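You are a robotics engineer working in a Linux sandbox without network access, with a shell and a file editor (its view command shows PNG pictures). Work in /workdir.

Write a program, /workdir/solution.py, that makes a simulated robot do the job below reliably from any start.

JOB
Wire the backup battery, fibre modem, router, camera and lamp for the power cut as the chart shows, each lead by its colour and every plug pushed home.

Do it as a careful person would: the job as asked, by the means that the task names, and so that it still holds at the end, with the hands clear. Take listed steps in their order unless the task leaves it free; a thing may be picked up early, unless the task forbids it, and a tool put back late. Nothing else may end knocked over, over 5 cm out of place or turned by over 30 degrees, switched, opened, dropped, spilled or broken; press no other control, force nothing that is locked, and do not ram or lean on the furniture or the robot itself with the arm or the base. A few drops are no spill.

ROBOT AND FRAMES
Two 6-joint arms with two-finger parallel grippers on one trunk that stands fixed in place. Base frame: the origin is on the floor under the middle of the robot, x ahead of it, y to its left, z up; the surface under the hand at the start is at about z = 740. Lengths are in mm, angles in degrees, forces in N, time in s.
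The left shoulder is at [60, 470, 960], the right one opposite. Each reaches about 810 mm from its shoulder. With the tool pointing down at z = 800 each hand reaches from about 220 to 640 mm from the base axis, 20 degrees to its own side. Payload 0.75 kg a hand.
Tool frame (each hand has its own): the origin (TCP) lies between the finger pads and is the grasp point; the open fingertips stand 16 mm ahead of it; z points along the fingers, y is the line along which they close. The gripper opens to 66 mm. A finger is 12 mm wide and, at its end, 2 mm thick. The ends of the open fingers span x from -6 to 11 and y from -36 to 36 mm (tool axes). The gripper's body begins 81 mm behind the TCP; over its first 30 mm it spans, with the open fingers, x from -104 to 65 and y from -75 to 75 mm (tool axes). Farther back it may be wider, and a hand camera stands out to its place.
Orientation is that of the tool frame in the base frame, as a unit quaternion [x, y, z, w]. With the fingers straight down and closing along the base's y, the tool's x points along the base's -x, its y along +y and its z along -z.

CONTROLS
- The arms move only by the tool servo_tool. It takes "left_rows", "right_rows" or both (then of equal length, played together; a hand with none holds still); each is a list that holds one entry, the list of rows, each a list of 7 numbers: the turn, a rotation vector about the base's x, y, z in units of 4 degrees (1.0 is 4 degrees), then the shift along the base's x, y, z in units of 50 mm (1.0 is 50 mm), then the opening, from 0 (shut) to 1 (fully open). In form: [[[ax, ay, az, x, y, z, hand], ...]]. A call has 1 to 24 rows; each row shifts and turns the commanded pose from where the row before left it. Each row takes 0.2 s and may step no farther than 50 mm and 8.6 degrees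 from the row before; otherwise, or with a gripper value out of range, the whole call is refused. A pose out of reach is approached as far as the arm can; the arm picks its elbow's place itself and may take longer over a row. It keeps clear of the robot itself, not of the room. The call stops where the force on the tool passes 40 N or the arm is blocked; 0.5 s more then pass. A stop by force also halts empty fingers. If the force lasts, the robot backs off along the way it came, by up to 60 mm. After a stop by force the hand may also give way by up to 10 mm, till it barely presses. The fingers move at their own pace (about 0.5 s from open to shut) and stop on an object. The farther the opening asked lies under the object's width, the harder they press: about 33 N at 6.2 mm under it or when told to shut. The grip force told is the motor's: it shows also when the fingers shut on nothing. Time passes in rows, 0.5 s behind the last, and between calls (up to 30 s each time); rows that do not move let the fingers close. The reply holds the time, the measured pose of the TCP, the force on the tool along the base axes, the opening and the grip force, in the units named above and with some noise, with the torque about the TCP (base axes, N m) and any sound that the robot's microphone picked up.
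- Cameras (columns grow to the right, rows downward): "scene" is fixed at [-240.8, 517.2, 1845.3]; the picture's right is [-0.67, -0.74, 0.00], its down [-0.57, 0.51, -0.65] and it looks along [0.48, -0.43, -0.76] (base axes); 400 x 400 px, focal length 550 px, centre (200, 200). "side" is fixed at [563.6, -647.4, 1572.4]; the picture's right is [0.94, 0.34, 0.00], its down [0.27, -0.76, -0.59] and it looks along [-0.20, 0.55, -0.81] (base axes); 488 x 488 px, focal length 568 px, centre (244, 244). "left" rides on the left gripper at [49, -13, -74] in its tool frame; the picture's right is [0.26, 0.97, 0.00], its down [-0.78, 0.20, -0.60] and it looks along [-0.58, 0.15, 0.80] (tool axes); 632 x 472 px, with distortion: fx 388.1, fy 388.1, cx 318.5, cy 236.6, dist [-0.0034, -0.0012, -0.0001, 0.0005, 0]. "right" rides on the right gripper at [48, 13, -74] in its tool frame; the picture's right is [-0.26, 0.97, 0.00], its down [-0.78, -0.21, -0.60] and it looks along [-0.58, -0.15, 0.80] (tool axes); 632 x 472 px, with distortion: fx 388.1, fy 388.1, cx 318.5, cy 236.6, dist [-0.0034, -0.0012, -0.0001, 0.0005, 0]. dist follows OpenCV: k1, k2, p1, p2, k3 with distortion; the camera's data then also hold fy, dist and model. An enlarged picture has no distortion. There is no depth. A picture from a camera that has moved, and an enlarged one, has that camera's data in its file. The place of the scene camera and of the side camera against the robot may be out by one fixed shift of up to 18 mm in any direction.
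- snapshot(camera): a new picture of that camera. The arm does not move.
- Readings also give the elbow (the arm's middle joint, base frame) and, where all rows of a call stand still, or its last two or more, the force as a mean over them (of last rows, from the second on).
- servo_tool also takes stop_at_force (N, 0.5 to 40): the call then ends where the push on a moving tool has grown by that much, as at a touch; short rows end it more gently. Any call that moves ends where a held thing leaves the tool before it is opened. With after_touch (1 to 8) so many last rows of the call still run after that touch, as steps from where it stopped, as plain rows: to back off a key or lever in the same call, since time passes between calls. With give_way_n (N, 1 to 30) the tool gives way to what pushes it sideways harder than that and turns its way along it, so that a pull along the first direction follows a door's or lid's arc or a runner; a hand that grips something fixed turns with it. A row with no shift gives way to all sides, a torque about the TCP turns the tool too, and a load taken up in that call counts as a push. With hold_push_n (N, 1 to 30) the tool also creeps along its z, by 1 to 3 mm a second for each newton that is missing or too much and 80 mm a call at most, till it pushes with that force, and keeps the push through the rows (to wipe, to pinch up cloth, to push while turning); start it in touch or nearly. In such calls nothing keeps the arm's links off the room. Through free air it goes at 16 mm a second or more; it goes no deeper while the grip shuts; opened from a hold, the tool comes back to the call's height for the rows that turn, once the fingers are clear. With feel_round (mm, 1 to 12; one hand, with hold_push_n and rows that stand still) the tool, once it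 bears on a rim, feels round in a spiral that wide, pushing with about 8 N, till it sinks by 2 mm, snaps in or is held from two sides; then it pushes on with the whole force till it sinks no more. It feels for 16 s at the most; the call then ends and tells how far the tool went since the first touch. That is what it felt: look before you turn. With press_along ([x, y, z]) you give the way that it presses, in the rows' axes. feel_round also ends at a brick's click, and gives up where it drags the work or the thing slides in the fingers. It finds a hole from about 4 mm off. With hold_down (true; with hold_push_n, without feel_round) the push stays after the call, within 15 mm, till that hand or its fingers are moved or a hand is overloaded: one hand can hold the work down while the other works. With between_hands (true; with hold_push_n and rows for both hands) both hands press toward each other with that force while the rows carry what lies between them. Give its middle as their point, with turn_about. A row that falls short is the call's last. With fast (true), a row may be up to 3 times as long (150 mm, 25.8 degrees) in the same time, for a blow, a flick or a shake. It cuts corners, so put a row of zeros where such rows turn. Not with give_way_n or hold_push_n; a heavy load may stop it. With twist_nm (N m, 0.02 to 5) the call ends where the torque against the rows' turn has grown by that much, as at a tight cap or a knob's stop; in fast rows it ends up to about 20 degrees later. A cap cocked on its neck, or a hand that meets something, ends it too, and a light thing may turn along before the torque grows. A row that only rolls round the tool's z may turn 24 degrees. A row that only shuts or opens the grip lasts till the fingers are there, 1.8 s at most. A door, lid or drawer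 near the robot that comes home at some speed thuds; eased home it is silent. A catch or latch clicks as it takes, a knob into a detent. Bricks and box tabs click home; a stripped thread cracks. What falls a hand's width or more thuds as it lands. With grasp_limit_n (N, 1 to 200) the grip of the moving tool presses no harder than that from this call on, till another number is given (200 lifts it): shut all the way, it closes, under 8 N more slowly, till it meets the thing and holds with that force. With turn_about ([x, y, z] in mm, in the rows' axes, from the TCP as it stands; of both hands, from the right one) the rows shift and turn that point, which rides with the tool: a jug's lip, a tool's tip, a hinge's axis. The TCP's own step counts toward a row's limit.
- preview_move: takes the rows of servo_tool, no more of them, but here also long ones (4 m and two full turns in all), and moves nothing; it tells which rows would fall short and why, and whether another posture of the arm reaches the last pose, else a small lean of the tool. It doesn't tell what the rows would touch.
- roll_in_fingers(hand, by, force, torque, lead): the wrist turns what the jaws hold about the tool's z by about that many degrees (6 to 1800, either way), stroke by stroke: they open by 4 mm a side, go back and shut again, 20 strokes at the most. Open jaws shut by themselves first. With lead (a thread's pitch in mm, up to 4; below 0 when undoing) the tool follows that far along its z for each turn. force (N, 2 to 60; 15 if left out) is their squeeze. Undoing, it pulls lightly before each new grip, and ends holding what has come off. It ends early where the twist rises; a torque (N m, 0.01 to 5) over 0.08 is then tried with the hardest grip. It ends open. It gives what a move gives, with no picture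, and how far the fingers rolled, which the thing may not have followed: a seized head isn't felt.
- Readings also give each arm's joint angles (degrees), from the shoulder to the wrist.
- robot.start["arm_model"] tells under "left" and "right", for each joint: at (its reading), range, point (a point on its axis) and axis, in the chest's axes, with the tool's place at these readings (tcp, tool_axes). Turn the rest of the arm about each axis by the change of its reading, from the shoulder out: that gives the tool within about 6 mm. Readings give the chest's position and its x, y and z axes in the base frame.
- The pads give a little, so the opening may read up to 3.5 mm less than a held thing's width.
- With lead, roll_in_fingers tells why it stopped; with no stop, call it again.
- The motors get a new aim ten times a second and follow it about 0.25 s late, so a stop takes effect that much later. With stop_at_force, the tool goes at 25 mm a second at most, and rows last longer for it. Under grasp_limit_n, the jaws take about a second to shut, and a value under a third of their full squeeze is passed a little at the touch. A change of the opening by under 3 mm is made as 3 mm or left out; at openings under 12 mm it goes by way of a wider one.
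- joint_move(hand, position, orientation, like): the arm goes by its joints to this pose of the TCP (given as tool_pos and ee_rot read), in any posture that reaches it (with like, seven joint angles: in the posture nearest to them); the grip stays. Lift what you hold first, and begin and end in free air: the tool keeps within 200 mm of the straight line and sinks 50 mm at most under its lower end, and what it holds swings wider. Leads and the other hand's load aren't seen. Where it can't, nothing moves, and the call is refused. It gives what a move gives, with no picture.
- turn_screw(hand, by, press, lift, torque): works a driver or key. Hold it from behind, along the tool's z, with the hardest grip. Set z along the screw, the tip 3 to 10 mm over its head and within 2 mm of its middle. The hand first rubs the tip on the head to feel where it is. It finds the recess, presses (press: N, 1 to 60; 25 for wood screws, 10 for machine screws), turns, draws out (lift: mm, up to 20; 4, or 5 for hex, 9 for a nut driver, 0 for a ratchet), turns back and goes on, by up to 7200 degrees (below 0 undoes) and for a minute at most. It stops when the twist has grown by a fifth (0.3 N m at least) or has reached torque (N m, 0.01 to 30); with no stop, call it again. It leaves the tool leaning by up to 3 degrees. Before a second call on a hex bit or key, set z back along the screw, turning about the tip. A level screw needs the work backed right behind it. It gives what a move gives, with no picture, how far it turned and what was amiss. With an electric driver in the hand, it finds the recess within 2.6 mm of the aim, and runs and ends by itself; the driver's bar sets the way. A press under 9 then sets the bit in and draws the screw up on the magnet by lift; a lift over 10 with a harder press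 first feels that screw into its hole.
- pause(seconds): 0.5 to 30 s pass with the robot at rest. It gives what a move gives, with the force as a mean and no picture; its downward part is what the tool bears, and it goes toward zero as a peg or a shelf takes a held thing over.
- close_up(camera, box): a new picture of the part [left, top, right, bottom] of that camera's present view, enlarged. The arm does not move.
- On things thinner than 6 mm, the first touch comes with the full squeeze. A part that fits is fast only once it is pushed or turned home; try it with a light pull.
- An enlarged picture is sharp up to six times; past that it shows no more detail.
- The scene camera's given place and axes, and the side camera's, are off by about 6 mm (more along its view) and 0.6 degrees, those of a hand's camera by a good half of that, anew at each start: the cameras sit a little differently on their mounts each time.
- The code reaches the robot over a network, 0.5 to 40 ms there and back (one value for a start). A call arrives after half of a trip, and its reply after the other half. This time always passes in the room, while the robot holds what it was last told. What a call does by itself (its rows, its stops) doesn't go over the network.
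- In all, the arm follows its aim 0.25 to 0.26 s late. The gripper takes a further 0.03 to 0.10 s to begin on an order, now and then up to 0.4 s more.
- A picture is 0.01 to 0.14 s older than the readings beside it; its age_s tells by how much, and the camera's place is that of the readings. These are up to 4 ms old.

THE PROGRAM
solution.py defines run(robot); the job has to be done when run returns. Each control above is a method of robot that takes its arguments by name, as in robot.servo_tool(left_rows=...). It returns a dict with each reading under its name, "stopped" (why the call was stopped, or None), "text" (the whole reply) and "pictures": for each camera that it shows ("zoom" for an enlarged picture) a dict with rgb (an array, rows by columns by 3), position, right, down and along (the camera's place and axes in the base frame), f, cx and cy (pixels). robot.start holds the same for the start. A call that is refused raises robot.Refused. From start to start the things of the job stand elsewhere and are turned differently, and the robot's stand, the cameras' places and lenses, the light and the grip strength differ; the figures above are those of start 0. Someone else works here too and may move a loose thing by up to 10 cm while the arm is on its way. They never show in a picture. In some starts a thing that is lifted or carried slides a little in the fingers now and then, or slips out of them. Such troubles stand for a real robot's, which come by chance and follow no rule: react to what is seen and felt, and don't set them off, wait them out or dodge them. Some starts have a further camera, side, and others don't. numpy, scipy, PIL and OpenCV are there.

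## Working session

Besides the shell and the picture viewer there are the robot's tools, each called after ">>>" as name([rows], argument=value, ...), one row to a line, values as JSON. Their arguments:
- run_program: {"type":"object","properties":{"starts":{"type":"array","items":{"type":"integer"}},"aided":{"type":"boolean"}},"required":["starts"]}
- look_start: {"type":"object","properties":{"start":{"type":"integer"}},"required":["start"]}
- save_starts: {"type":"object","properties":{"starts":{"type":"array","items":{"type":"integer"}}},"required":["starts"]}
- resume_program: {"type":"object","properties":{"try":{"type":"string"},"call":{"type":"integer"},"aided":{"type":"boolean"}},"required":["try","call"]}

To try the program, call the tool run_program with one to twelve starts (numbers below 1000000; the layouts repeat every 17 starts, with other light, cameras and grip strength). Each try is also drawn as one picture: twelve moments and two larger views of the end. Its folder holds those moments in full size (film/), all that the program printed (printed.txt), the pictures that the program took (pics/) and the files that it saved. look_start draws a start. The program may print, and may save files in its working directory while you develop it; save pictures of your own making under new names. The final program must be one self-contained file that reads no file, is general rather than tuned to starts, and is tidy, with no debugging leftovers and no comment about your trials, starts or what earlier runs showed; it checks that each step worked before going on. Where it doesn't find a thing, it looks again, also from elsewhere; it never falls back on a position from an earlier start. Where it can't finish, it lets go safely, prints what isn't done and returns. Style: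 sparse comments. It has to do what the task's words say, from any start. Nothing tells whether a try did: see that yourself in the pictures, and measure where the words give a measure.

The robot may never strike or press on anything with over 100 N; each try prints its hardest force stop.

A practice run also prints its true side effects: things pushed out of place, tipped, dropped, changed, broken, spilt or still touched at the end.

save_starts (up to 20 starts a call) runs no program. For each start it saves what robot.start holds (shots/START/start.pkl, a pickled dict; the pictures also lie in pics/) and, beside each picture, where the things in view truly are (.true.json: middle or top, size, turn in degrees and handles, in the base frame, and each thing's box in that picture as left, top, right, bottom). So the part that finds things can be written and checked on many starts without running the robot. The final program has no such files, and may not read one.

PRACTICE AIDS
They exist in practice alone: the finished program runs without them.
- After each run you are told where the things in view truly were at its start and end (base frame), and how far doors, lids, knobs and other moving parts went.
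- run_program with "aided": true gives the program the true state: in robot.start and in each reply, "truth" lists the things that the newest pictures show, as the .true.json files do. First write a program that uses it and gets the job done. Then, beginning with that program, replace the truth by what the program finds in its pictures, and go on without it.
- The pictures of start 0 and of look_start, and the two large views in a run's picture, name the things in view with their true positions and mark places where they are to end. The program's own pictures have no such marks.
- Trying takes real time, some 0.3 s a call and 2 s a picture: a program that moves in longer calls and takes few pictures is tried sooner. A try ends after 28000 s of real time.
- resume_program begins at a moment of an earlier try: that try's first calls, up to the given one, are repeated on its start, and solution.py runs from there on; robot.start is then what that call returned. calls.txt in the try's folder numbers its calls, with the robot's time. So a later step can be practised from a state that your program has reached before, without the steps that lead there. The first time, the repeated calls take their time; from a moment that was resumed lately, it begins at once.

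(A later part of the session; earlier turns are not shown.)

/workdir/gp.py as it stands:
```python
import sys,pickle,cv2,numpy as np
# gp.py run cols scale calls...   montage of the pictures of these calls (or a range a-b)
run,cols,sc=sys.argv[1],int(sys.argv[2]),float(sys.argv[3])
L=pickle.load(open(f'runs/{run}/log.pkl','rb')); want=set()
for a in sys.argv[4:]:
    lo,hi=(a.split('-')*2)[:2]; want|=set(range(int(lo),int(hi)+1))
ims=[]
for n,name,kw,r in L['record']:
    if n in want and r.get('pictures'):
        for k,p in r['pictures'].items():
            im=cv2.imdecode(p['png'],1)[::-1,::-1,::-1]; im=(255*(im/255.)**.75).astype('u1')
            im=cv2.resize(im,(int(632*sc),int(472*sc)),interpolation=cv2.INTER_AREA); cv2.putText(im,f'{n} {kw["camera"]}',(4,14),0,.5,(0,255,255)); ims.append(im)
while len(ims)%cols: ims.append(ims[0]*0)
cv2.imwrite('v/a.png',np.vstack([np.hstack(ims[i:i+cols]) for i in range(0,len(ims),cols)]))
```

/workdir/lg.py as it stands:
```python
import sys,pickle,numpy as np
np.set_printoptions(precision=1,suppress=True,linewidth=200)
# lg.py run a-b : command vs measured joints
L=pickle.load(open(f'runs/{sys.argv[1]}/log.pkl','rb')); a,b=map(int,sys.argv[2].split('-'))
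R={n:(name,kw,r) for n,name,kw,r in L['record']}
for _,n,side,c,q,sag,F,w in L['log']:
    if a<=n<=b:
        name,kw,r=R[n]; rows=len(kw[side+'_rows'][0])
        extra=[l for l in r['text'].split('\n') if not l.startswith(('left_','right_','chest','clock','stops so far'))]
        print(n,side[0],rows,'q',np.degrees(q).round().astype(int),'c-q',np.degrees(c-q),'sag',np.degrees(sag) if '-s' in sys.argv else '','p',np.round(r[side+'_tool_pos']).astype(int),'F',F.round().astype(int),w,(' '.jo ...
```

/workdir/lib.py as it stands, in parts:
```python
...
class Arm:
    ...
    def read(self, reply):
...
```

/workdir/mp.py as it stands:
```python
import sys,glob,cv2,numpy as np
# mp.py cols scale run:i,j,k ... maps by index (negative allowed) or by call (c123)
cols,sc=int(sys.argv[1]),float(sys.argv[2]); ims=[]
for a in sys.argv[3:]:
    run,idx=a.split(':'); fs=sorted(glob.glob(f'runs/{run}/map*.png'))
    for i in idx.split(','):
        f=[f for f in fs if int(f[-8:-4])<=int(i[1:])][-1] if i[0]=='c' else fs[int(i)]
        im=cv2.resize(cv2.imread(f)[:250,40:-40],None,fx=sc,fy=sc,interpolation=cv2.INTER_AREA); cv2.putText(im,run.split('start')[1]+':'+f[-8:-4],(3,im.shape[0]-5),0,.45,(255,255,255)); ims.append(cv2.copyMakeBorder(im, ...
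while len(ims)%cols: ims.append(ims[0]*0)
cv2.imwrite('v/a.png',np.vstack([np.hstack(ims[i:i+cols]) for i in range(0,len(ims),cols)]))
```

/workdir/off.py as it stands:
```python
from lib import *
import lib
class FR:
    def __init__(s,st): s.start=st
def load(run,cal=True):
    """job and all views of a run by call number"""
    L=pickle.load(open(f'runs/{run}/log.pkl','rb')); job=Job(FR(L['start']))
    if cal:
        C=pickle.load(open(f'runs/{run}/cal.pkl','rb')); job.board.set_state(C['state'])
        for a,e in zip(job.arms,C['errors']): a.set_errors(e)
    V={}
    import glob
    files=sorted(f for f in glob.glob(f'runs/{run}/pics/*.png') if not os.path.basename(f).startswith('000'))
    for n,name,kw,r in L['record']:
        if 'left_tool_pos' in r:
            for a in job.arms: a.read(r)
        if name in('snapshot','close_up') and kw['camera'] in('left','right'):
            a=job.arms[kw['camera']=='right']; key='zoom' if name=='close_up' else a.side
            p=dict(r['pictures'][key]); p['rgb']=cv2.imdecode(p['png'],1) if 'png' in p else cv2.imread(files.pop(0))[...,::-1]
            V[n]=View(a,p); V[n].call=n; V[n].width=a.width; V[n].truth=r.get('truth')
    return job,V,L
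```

View /workdir/v/b.png

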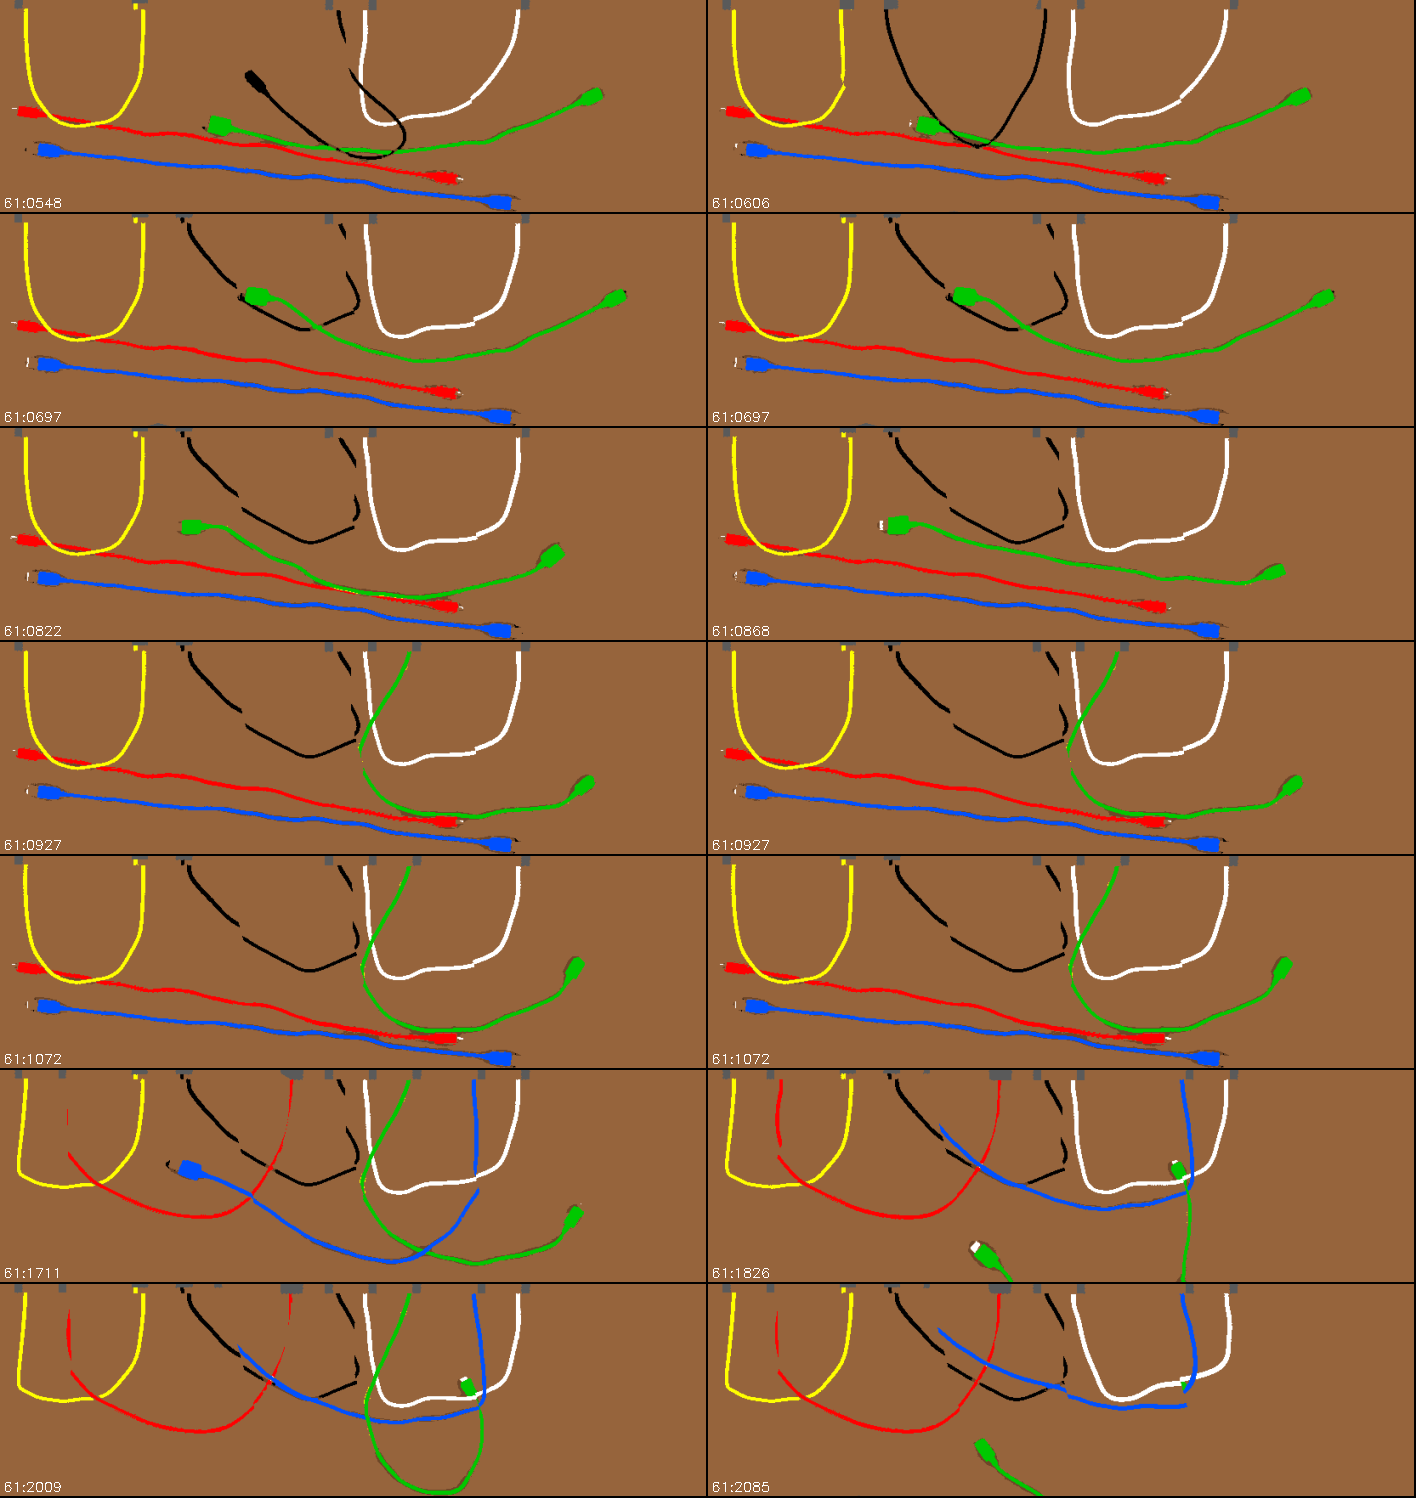

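View /workdir/v/a.png

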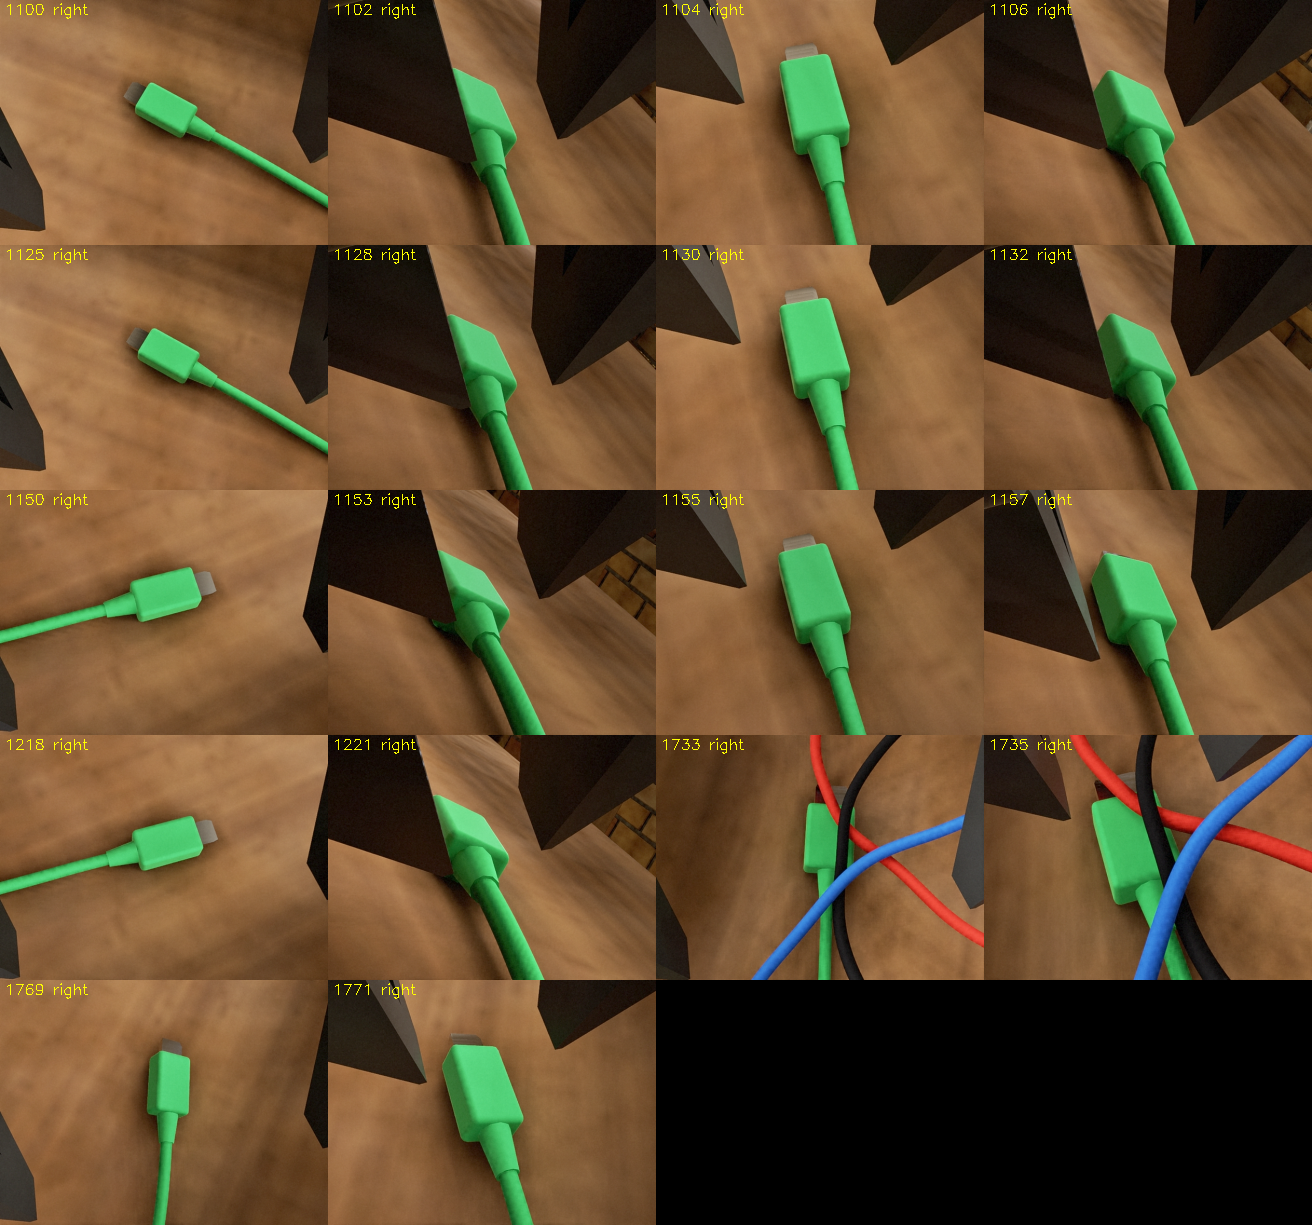

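```bash
cd /workdir && awk '/^CHECKPOINT 606/,/^CHECKPOINT 927/' runs/033_start61/dbg.txt | grep -v "push\|   fit" | cut -c1-230 | head -70; cat t43.py | head -40
```

```text
CHECKPOINT 606
   lead green 0 [(0.87, 'usb-a', -149.0, 123.0, 78), (0.92, 'usb-c', -113.0, -337.0, -66)]
PLAN 608 Socket(device='LAMP', label='5V', y=0, kind='usb-c', colour='green') 51 right (12, 10, 0, 0.7, 0, 6) [-100.    75.     4.5] [-160.  -400.     4.5] LAY
   at grasp [-0.74  1.18 -0.41] [-0.05 -1.22  0.21]
   grip 11.9 13
   plug at [-112.43 -337.64    4.07] in hand [-7.81  0.   14.86]
   dangle [-142. -337.  170.] -41 20 (0, 0, 0, 0)
   dangle [-142. -337.  340.] -3 45 (0, 0, 0, 0)
   dangle [-142. -337.  480.] 28 60 (0, 0, 0, 0)
   dangle [-160. -400.  480.] 90 70 (30, 0, -15, 0)
   dangle [-157. -374.  422.] 90 70 (0, 0, -15, 0)
   dangle [-141. -251.  374.] 90 55 (0, 0, 0, 0)
   dangle [-127. -136.  288.] 90 40 (0, 0, 0, 0)
   dangle [-116.  -50.  176.] 90 22 (0, 0, 0, 0)
CHECKPOINT 651
   lead green 0 [(0.92, 'usb-a', -154.0, -396.0, -96), (0.88, 'usb-c', -99.0, 71.0, 90)]
PLAN 654 Socket(device='BACKUP', label='USB B', y=-69, kind='usb-a', colour='green') 7 right (12, 10, 0, 0.7, 0, 6) [-100.   75.    5.] [-120. -400.    5.] LAY
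   at grasp [ 0.43 -1.64  0.54] [-0.31 -0.45  0.49]
   grip 15.9 17
   plug at [-153.42 -395.41    6.75] in hand [-8.92  0.   14.35]
   dangle [-183. -396.  170.] -63 20 (0, 0, 0, 0)
   dangle [-183. -396.  340.] -18 45 (0, 0, 0, 0)
   dangle [-183. -396.  480.] 18 60 (0, 0, 0, 0)
   dangle [-120. -400.  480.] 90 70 (0, 0, -15, 0)
   dangle [-119. -374.  422.] 90 70 (0, 0, -15, 0)
   dangle [-114. -250.  375.] 90 55 (0, 0, 0, 0)
   dangle [-109. -134.  289.] 90 40 (0, 0, 0, 0)
   dangle [-105.  -48.  177.] 90 22 (0, 0, 0, 0)
CHECKPOINT 697
   lead green 0 [(0.86, 'usb-a', -100.0, 78.0, 84), (0.91, 'usb-c', -99.0, -365.0, -66)]
PLAN 700 Socket(device='LAMP', label='5V', y=0, kind='usb-c', colour='green') 15 right (12, 40, 0, 0.7, 0, 6) None
   at grasp [-0.55  1.82 -1.14] [ 0.12 -0.89  0.54]
   grip 11.9 13
   plug at [ -97.93 -364.67    4.46] in hand [-4.92  0.   23.96]
   held 0.85 [ 0.07 -0.18  0.16] [-0.4   2.04  0.38]
   socket [-0.    0.11  0.14] 11.9
CHECKPOINT 716
   settled 1.0170379890195438 [-2.16 -0.08 -1.01] [0.19 0.25 0.25]
   settled 0.1387705385165389 [-1.66  0.14 -0.01] [ 0.33 -0.16  0.81]
  NOTE 743 1148.1 None ['heard: snap']
  NOTE 747 1153.7 None ["right hand out of reach, approached as far as the arm can: row 5 (row 5: the arm can't take that pose from this posture; short by 3.0 mm and 4.0 degrees)"]
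TROUBLE 747 the right arm was held up: out of reach
   resync [-0.23 -1.39 -0.09  0.76 -0.23 -0.66] [-0.01 -0.33 -1.02  0.02  0.33  0.05] [ 0.01  0.93  0.12 -0.02 -0.33 -0.05]
CHECKPOINT 764
   lead green 0 [(0.79, 'usb-a', -118.0, 58.0, 90)]
PLAN 764 Socket(device='LAMP', label='5V', y=0, kind='usb-c', colour='green') 63 right (12, 40, 0, 0.7, 0, 6) UNPLUG [-120.   155.     4.5] [-160.  -320.     4.5]
   at grasp [ 0.15 -0.38  0.16] [ 0.66  0.05 -1.27]
   grip 11.9 13
  NOTE 781 1210.9 None ['heard: pop']
   dangle [-140. -335.  170.] 14 20 (0, 0, 0, 0)
   dangle [-140. -335.  340.] 36 45 (0, 0, 0, 0)
   dangle [-140. -335.  480.] 54 60 (0, 0, 0, 0)
   dangle [-160. -320.  480.] 90 70 (0, 0, -15, 0)
   dangle [-158. -294.  422.] 90 70 (0, 0, 0, -15)
   dangle [-147. -170.  374.] 90 55 (0, 0, 0, 0)
   dangle [-138.  -54.  288.] 90 40 (0, 0, 0, 0)
   dangle [-130.   31.  176.] 90 22 (0, 0, 0, 0)
   share 0.0
   share 0.0
   share 0.0
   gap None LAMP 5V None
CHECKPOINT 822
   lead green 0 [(0.92, 'usb-a', -146.0, -289.0, -48), (0.89, 'usb-c', -120.0, 155.0, 90)]
PLAN 825 Socket(device='BACKUP', label='USB B', y=-69, kind='usb-a', colour='green') 7 right (12, 10, 0, 0.7, 0, 6) [-120.  155.    5.] [-160. -320.    5.] LAY
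   at grasp [-0.08 -0.67 -0.51] [-0.53  0.35  0.25]
   grip 15.9 17
   plug at [-147.66 -288.52    7.61] in hand [-8.55  0.   15.35]
   dangle [-177. -290.  170.] -29 20 (0, 0, 0, 0)
   dangle [-177. -290.  340.] 6 45 (0, 0, 0, 0)
   dangle [-177. -290.  480.] 34 60 (0, 0, 0, 0)
from off import *
class R:
    start=None; calls=0
job,_=restore(R(),sys.argv[1],int(sys.argv[2])); pl=job.planner; B=job.board.pose; colour=sys.argv[3]
pl.study(colour); pairs=pl.pairs(colour); print(B.p,[(B.local(p.pose.p),p.pose.yaw,s.device) for p,s in pairs], pl.on_top)
plug,socket=pairs[0]
print('trapped',pl.trapped(plug))
for arm in job.arms:
    print(arm.side)
    for hold in PLAIN_HOLDS:
        print('  ',tuple(hold),'plug %.1f pick %.1f'%(pl.plugging_strain(arm,socket,hold),pl.picking_strain(arm,plug,hold)),'slack %.0f'%arm.slack(grasp_pose(plug,hold)),arm.solve(grasp_pose(plug,hold)) is not None and np.degrees(arm.solve(grasp_pose(plug,hold))).round(), arm.solve(grasp_pose(plug,hold)) is not None and pl.plugging_strain(arm,socket,hold)<99 and pl.twists(arm,plug,hold,job.board.mouth(socket),hold))
    L=pl.loose_holds(plug,socket,arm); print([(round(p.cost),*p.hold) for p in L]); s=pl.shifting(L); print('shift',s and (s.cost,s.hold,B.local(s.spot.p),s.spot.yaw))
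    d=pl.direct(plug,socket,[arm],99); print('direct',d and (d.cost,d.hold))
print(np.degrees(job.arms[0].limits))
```

```bash
cd /workdir && timeout 200 python3 mp.py 2 0.85 033_start61:c1200,c1268,c1328,c1372 033_start62:c1085,c1142,c1179,c1234 033_start58:c1097,c1732 033_start57:c279,c356; grep -A3 "^CHECKPOINT 1328" runs/033_start61/dbg.txt | cut -c1-200;  grep -A3 "^CHECKPOINT 1234" runs/033_start62/dbg.txt | cut -c1-200
```

```text
CHECKPOINT 1328
   lead red 0 []
TROUBLE 1328 no loose plug can be taken
CHECKPOINT 1343
CHECKPOINT 1234
   lead red 0 []
TROUBLE 1234 no loose plug can be taken
CHECKPOINT 1249
```

View /workdir/v/a.png

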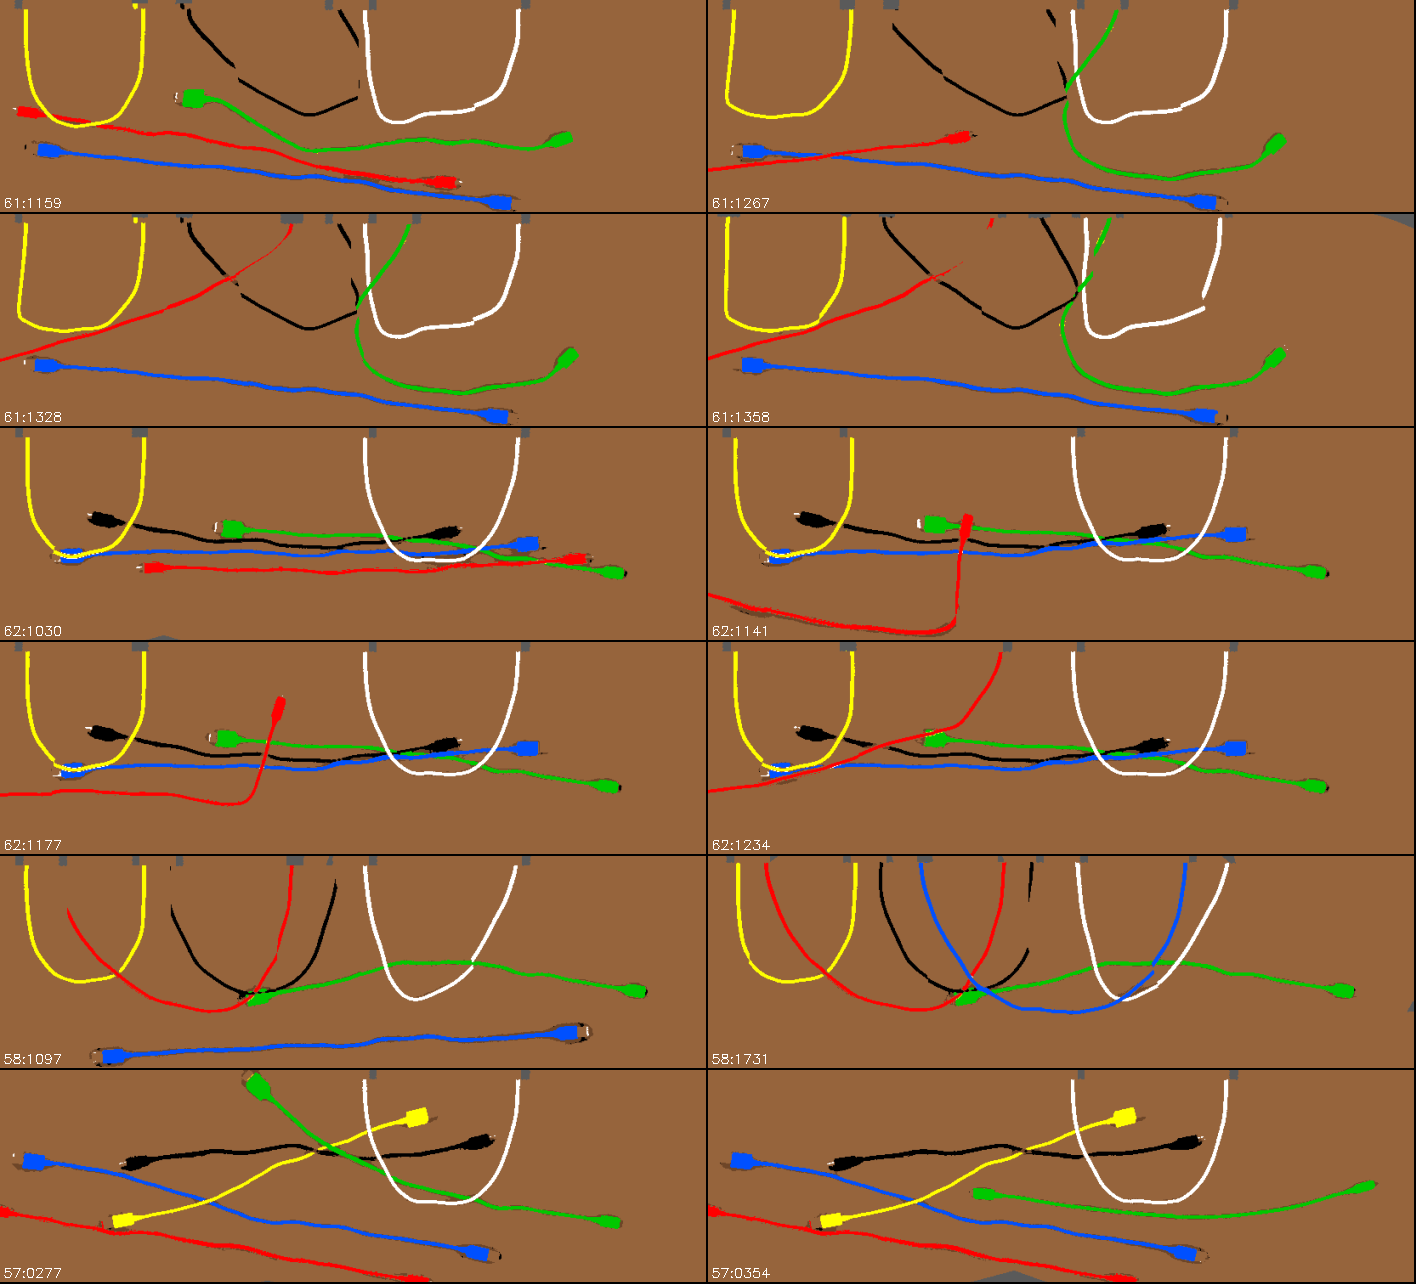

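```bash
cd /workdir && cat t45.py off.py | head -60; timeout 200 python3 gp.py 033_start55 3 0.75 528-543
```

```text
from off import *
def some(run,want):
    L=pickle.load(open(f'runs/{run}/log.pkl','rb')); job=Job(FR(L['start']))
    C=pickle.load(open(f'runs/{run}/cal.pkl','rb')); job.board.set_state(C['state'])
    for a,e in zip(job.arms,C['errors']): a.set_errors(e)
    V={}; last=None
    for n,name,kw,r in L['record']:
        if 'left_tool_pos' in r: last=r
        if name in('snapshot','close_up') and want(n,name):
            for a in job.arms: a.read(last)
            a=job.arms[kw['camera']=='right']; p=dict(r['pictures']['zoom' if name=='close_up' else a.side]); p['rgb']=cv2.imdecode(p['png'],1); V[n]=View(a,p)
    return job,V
if __name__=='__main__':
    rows=[]
    for a in sys.argv[1:]:
        run,lo,hi,x,y=a.split(':'); x,y=int(x),int(y)
        job,V=some(run,lambda n,name:int(lo)<=n<=int(hi)); P=job.board.pose([x,y,5])
        v=min(V.values(),key=lambda v:np.linalg.norm(v.camera.p-P)); rgb=v.sample(v.rgb,job.board.pose(zone_grid(5))); lab=label_table(v,job.board)
        x-=ZONE[0]; y-=ZONE[2]
        cut=lambda im:cv2.resize(np.pad(im,((60,60),(60,60),(0,0)))[x+10:x+110,y:y+120][::-1,::-1],None,fx=4,fy=4,interpolation=0)
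        rows.append(np.vstack([cut(rgb[...,::-1]),cut(PAL[lab])]))
        print(run,v.wood,'centre',rgb[x-2:x+3,y-2:y+3].reshape(-1,3).mean(0))
        n,L=cv2.connectedComponents((lab==2).astype('u1'))
        for k in range(1,n):
            m=L==k
            if m.sum()>40: print('  black piece',m.sum(),np.argwhere(m).mean(0)+ZONE[0::2],rgb[m].mean(0),np.percentile((rgb[m][:,0]+8.)/(rgb[m][:,2]+8.),[10,50,90]))
    cv2.imwrite('v/b.png',np.hstack(rows))
from lib import *
import lib
class FR:
    def __init__(s,st): s.start=st
def load(run,cal=True):
    """job and all views of a run by call number"""
    L=pickle.load(open(f'runs/{run}/log.pkl','rb')); job=Job(FR(L['start']))
    if cal:
        C=pickle.load(open(f'runs/{run}/cal.pkl','rb')); job.board.set_state(C['state'])
        for a,e in zip(job.arms,C['errors']): a.set_errors(e)
    V={}
    import glob
    files=sorted(f for f in glob.glob(f'runs/{run}/pics/*.png') if not os.path.basename(f).startswith('000'))
    for n,name,kw,r in L['record']:
        if 'left_tool_pos' in r:
            for a in job.arms: a.read(r)
        if name in('snapshot','close_up') and kw['camera'] in('left','right'):
            a=job.arms[kw['camera']=='right']; key='zoom' if name=='close_up' else a.side
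            p=dict(r['pictures'][key]); p['rgb']=cv2.imdecode(p['png'],1) if 'png' in p else cv2.imread(files.pop(0))[...,::-1]
            V[n]=View(a,p); V[n].call=n; V[n].width=a.width; V[n].truth=r.get('truth')
    return job,V,L
```

View /workdir/v/a.png

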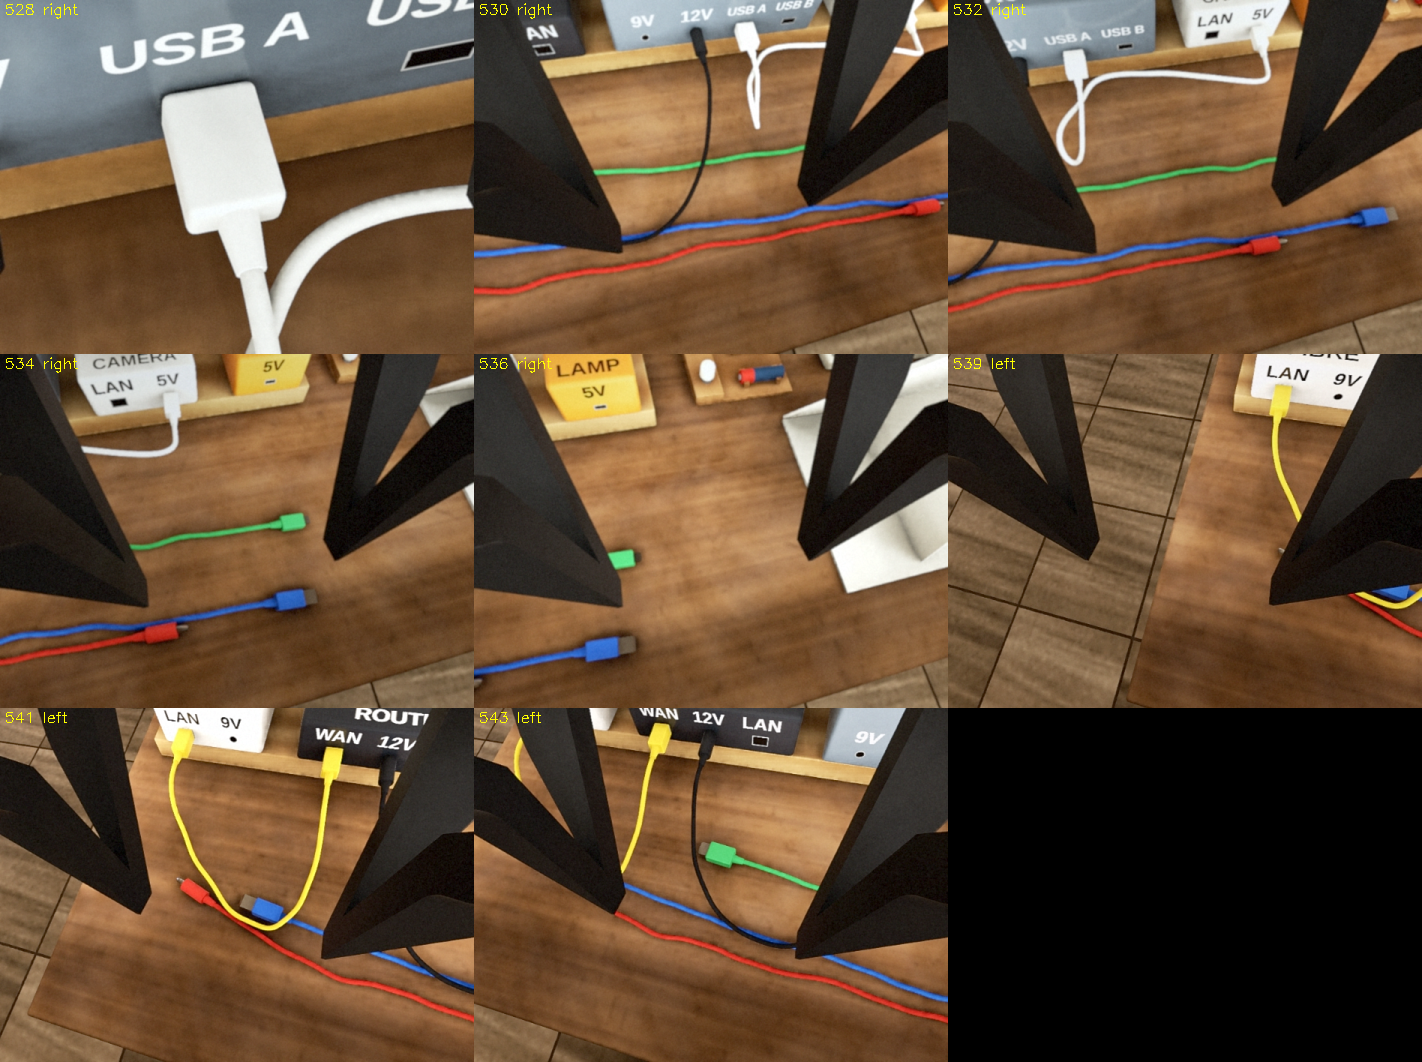

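```bash
cd /workdir && awk '/^PLAN 876/,/^CHECKPOINT 940/' runs/033_start55/dbg.txt | grep -v "push [1-9]" | cut -c1-170 | head -32; grep -n "   held" runs/033_start55/dbg.txt | awk '{print $1,$3}' | tr '\n' ' '; echo; grep -B1 "   held" runs/033_start55/dbg.txt | grep fit | awk '{print $2}' | tr '\n' ' '; timeout 100 python3 lg.py 033_start61 745-748 60; timeout 100 python3 lg.py 033_start62 1612-1616 60; timeout 100 python3 lg.py 033_start55 1592-1594 60;  timeout 100 python3 lg.py 033_start55 1733-1737 60
```

```text
PLAN 876 Socket(device='BACKUP', label='USB B', y=-69, kind='usb-a', colour='green') 14 right (12, 25, 0, 0.7, 0, 6) None
   ROLL 18 None
   fit 878 v1 green usb-a 0.98 [-1.   -0.21 -2.13 -3.41 -2.04 -0.32] 18
   fit 878 v2 green usb-a 0.71 [-0.31 -0.27 -2.77 -2.86 -3.1  -0.14] 18
   at grasp [ 0.38  1.59 -1.33] [ 0.85 -0.59  0.9 ]
   grip 16.0 17
   plug at [-163.09 -252.48    8.86] in hand [-9.72 -0.   18.48]
   fit 892 v1 green usb-a 0.17 [ 0.45  0.27 -0.15  0.08  1.31  0.65] 18
   fit 892 v1 green usb-a 0.41 [ 3.1   0.22 -0.11 -0.05 -1.73 -1.05] 18
   fit 892 v1 green usb-a 0.19 [-3.04  0.02 -0.04  0.05 -0.36 -0.01] 18
   fit 892 v1 green usb-a 0.18 [ 0.11 -0.11  0.19 -0.27  9.64 -0.17] 18
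   fit 892 v1 green usb-a 0.50 [ 1.09  0.24  0.16 -0.05 -8.79  1.02] 18
   held 0.5 [4.48 0.88 1.68] [-0.06 -9.22  0.63]
   socket [-0.   -0.07  0.03] 15.8
CHECKPOINT 892
   settled 1.4958745566558762 [-3.02  0.38 -1.45] [-0.18  0.34  0.08]
   settled 0.6669941783281269 [-2.78  0.2  -0.64] [0.41 0.06 0.33]
   push 0 [-2.58  1.08 -2.18] [-0.09  0.31  0.43] [ 0.9  3.6 -0.3] 15.8
   push -4 [-9.24  4.31 -4.26] [-0.29  0.74  0.67] [ 4.4  4.3 -1.6] 15.8
   fit 922 v1 green usb-a 0.54 [ 0.39 -0.03  0.04 -0.13  0.77  1.15] 18
   fit 922 v1 green usb-a 0.56 [ 2.49  0.02 -0.13 -0.09  0.56 -0.54] 18
   fit 922 v1 green usb-a 0.40 [-1.26  0.09  0.37  0.17  1.    0.23] 18
   fit 922 v1 green usb-a 0.31 [ 0.07 -0.07  0.15 -0.05  8.51 -0.48] 18
   fit 922 v1 green usb-a 0.53 [ 0.43  0.08 -0.07  0.19 -7.4   1.45] 18
   held 0.54 [ 0.38  0.2  -0.11] [-0.13  0.77  1.15]
   socket [-0.   -0.06  0.04] 15.8
CHECKPOINT 922
   settled 0.2036589439415452 [-2.34  0.19  0.06] [-0.01  0.21  0.24]
   push 0 [-2.23  1.88 -2.77] [-0.02  0.43  0.24] [ 1.8  3.1 -0.4] 15.8
   push -4 [-9.38  3.64 -6.14] [-0.36  0.87  0.54] [ 5.2  3.5 -3.9] 15.8
   fit 944 v1 green usb-a 0.55 [-0.09 -0.01 -0.04 -0.21 -0.42  0.44] 18
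   fit 944 v1 green usb-a 0.58 [ 2.07 -0.01 -0.14 -0.18 -0.56 -0.22] 18
41: 0.97 69: 1.0 112: 0.98 141: 0.99 174: 0.95 205: 0.94 237: 0.88 265: 0.16 423: 0.5 441: 0.54 458: 0.55 475: 0.54 492: 0.57 509: 0.62 627: 0.97 654: 0.99 705: 1.0 730: 0.95 857: 0.35 874: 0.79 936: 0.36 965: 0.29 980: 0.28 995: 0.29 1010: 0.28 1025: 0.24 1137: 0.42 1220: 0.22 1239: 0.25 1258: 0.4 1275: 0.47 
161 219 323 384 443 502 562 619 892 922 944 966 988 1010 1243 1300 1410 1466 1714 1736 1823 1857 1877 1897 1917 1937 2129 2242 2280 2318 2340 745 r 3 q [ -1  25 127  -4 -15   2] c-q [ 0.2  1.2 -1.3  1.7 -0.3 -1.9] sag  p [ 517 -471  795] F [-5 -2  1] 25.9 right joints allow a turn about the tool's z of: [170.0, -18
746 r 4 q [ -1  17 133  -4 -13   3] c-q [ 0.3  0.2 -0.5  2.9  0.  -2.3] sag  p [ 493 -470  823] F [ 6  1 -6] 25.9 right joints allow a turn about the tool's z of: [170.0, -18
747 r 15 q [  0  12 135 -19  -2  17] c-q [  2.1  17.  -46.1  19.7  73.7 -19.4] sag  p [ 460 -469  827] F [-5 -1  2] 65.9 right hand out of reach, approached as far as the arm can: r
748 r 24 q [48 20 91 -6 65 48] c-q [ 0.   0.1 -0.8  0.7  0.1 -0.4] sag  p [ 378 -148  916] F [-6 -6  0] 65.9 right joints allow a turn about the tool's z of: [120.0, -22
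1612 r 14 q [ 24 -23 150 -50  41  88] c-q [-0.   0.5 -0.9  0.1  0.2  0.2] sag  p [ 328 -461  924] F [ 0  1 -6] 11.9 right joints allow a turn about the tool's z of: [80.0, -260
1613 r 7 q [ 15 -26 151 -41  30  62] c-q [ 0.4  0.5 -0.  -0.8  0.2  1.1] sag  p [ 337 -463  924] F [5 3 0] 11.9 right joints allow a turn about the tool's z of: [110.0, -23
1614 r 8 q [  5 -25 150 -11  23  16] c-q [ 0.6  0.9 -0.6 -3.2 -0.7  3.4] sag  p [ 341 -461  918] F [-5  2  0] 11.9 right joints allow a turn about the tool's z of: [160.0, -19
1615 r 9 q [  4  -9 154  11   2  -8] c-q [ -0.9  15.8   3.7  -8.2 -20.3   6.8] sag  p [ 352 -447  852] F [1 0 4] 11.9 right hand out of reach, approached as far as the arm can: r
1616 r 24 q [ 27   5 152 -89  28 137] c-q [ 0.9  0.6 -1.2  0.7  0.7 -0.2] sag  p [ 341 -430  814] F [-3 -4  3] 11.9 right joints allow a turn about the tool's z of: [30.0, -310
1592 r 16 q [46 36 81  4 81  6] c-q [ 0.7  1.  -1.8 -0.8  0.5  0.1] sag  p [ 350 -152  840] F [-7 -7  0] 65.7 right joints allow a turn about the tool's z of: [170.0, -18
1594 r 21 q [ 52  23 126  49   2 -34] c-q [ -5.1   2.9   3.4 -27.4 -19.8  23.6] sag  p [ 322 -129  785] F [ 5  5 -4] 25.2 right hand out of reach, approached as far as the arm can: r
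1733 r 3 q [ 16  20 129 -68   7  86] c-q [ 0.1 -1.2 -0.   1.6 -0.  -1.8] sag  p [ 461 -380  790] F [ 4  1 -4] 11.8 right joints allow a turn about the tool's z of: [90.0, -260
1734 r 9 q [ 18  15 138 -96   8 117] c-q [ 0.6 -1.5  0.3 -0.2  0.3  0.3] sag  p [ 415 -382  793] F [ 7  2 -3] 11.8 right joints allow a turn about the tool's z of: [60.0, -300
1735 r 5 q [ 24  11 141 -84  10 110] c-q [ 0.4 -1.3  0.2 -0.9  0.2  0.5] sag  p [ 392 -362  805] F [ 6  1 -4] 11.8 right joints allow a turn about the tool's z of: [60.0, -290
1737 r 24 q [ 26  13 135  70   7 -78] c-q [ 0.5 -0.5 -0.6 -2.4 -0.   2.7] sag  p [ 393 -286  808] F [-3 -3  2] 11.8 right joints allow a turn about the tool's z of: [260.0, -10
```

```bash
cd /workdir && cat > t50.py <<'E'
import re,sys,glob,numpy as np,collections
rows=[]
for f in sorted(glob.glob('runs/03[13]_start*/dbg.txt')+glob.glob('runs/029_start*/dbg.txt')):
    L=open(f).read().split('\n'); plan=None; n=0
    for i,l in enumerate(L):
        if l.startswith('PLAN'): plan=l; n=0
        if l.startswith('   held'):
            roll=int(L[i-1].split()[-1]); kind=L[i-1].split()[4]; sc=float(l.split()[1]); n+=1
            j=i+1; snap=False; depth=None; force=0; err=None
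            while j<len(L) and not L[j].startswith(('   held','PLAN','   gap','TROUBLE')):
                if 'snap' in L[j]: snap=True
                m=re.match(r'   push (\d+)\S* \[(.*?)\]',L[j])
                if m and int(m[1])>0: force=int(m[1]); depth=float(m[2].split()[0])
                j+=1
            if depth is None: continue
            side='l' if ' left ' in plan else 'r'; dev=re.search(r"device='(\w+)', label='([\w ]+)'",plan)
            res='ok' if snap else 'rim' if force<=12 else 'jam'
            rows.append((f[5:16],kind,roll,sc,res,n,side,dev[1]+dev[2],force))
for key,name in ((lambda r:(r[1],min(abs(r[2])//2*2,8)),'kind,roll'),(lambda r:(r[7],r[6]),'socket'),(lambda r:r[5],'attempt'),(lambda r:(r[0]),'run')):
    T=collections.defaultdict(collections.Counter)
    for r in rows:
        if name=='attempt' or name=='run' or r[5]==1: T[key(r)][r[4]]+=1
    print(name,'; '.join(f"{k}: {T[k]['ok']}/{T[k]['rim']}/{T[k]['jam']}" for k in sorted(T)))
E
python3 t50.py
```

```text
Traceback (most recent call last):
  File "/workdir/t50.py", line 8, in <module>
    roll=int(L[i-1].split()[-1]); kind=L[i-1].split()[4]; sc=float(l.split()[1]); n+=1
ValueError: invalid literal for int() with base 10: '0.44]'
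```

```bash
cd /workdir && sed -i "s/+glob.glob('runs\/029_start\*\/dbg.txt')//" t50.py && python3 t50.py
```

```text
kind,roll ('barrel', 0): 74/0/4; ('network', 0): 40/4/0; ('network', 2): 30/1/4; ('network', 4): 1/0/1; ('network', 8): 1/0/0; ('usb-a', 0): 18/1/2; ('usb-a', 2): 19/0/1; ('usb-a', 4): 2/0/1; ('usb-a', 8): 0/2/0; ('usb-c', 0): 14/1/0; ('usb-c', 2): 20/4/0; ('usb-c', 4): 0/2/1
socket ('BACKUP12V', 'l'): 1/0/0; ('BACKUP12V', 'r'): 17/0/0; ('BACKUP9V', 'l'): 3/0/0; ('BACKUP9V', 'r'): 16/0/3; ('BACKUPUSB A', 'r'): 19/0/3; ('BACKUPUSB B', 'r'): 20/3/1; ('CAMERA5V', 'r'): 14/6/0; ('CAMERALAN', 'r'): 18/0/0; ('FIBRE9V', 'l'): 19/0/0; ('FIBRELAN', 'l'): 19/3/1; ('LAMP5V', 'r'): 21/1/1; ('ROUTER12V', 'l'): 15/0/1; ('ROUTER12V', 'r'): 3/0/0; ('ROUTERLAN', 'l'): 14/0/0; ('ROUTERLAN', 'r'): 3/0/1; ('ROUTERWAN', 'l'): 17/2/3
attempt 1: 219/15/14; 2: 10/4/11; 3: 1/7/4; 4: 2/4/3; 5: 0/3/2; 6: 1/2/0
run 031_start48: 12/0/0; 031_start49: 12/0/0; 031_start50: 17/3/3; 031_start51: 13/1/1; 031_start52: 14/1/4; 031_start53: 12/0/0; 033_start54: 13/0/0; 033_start55: 12/15/1; 033_start56: 12/3/7; 033_start57: 11/1/0; 033_start58: 12/1/8; 033_start59: 12/0/0; 033_start60: 12/3/1; 033_start61: 17/3/0; 033_start62: 15/3/8; 033_start63: 13/1/1; 033_start64: 12/0/0; 033_start65: 12/0/0
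```

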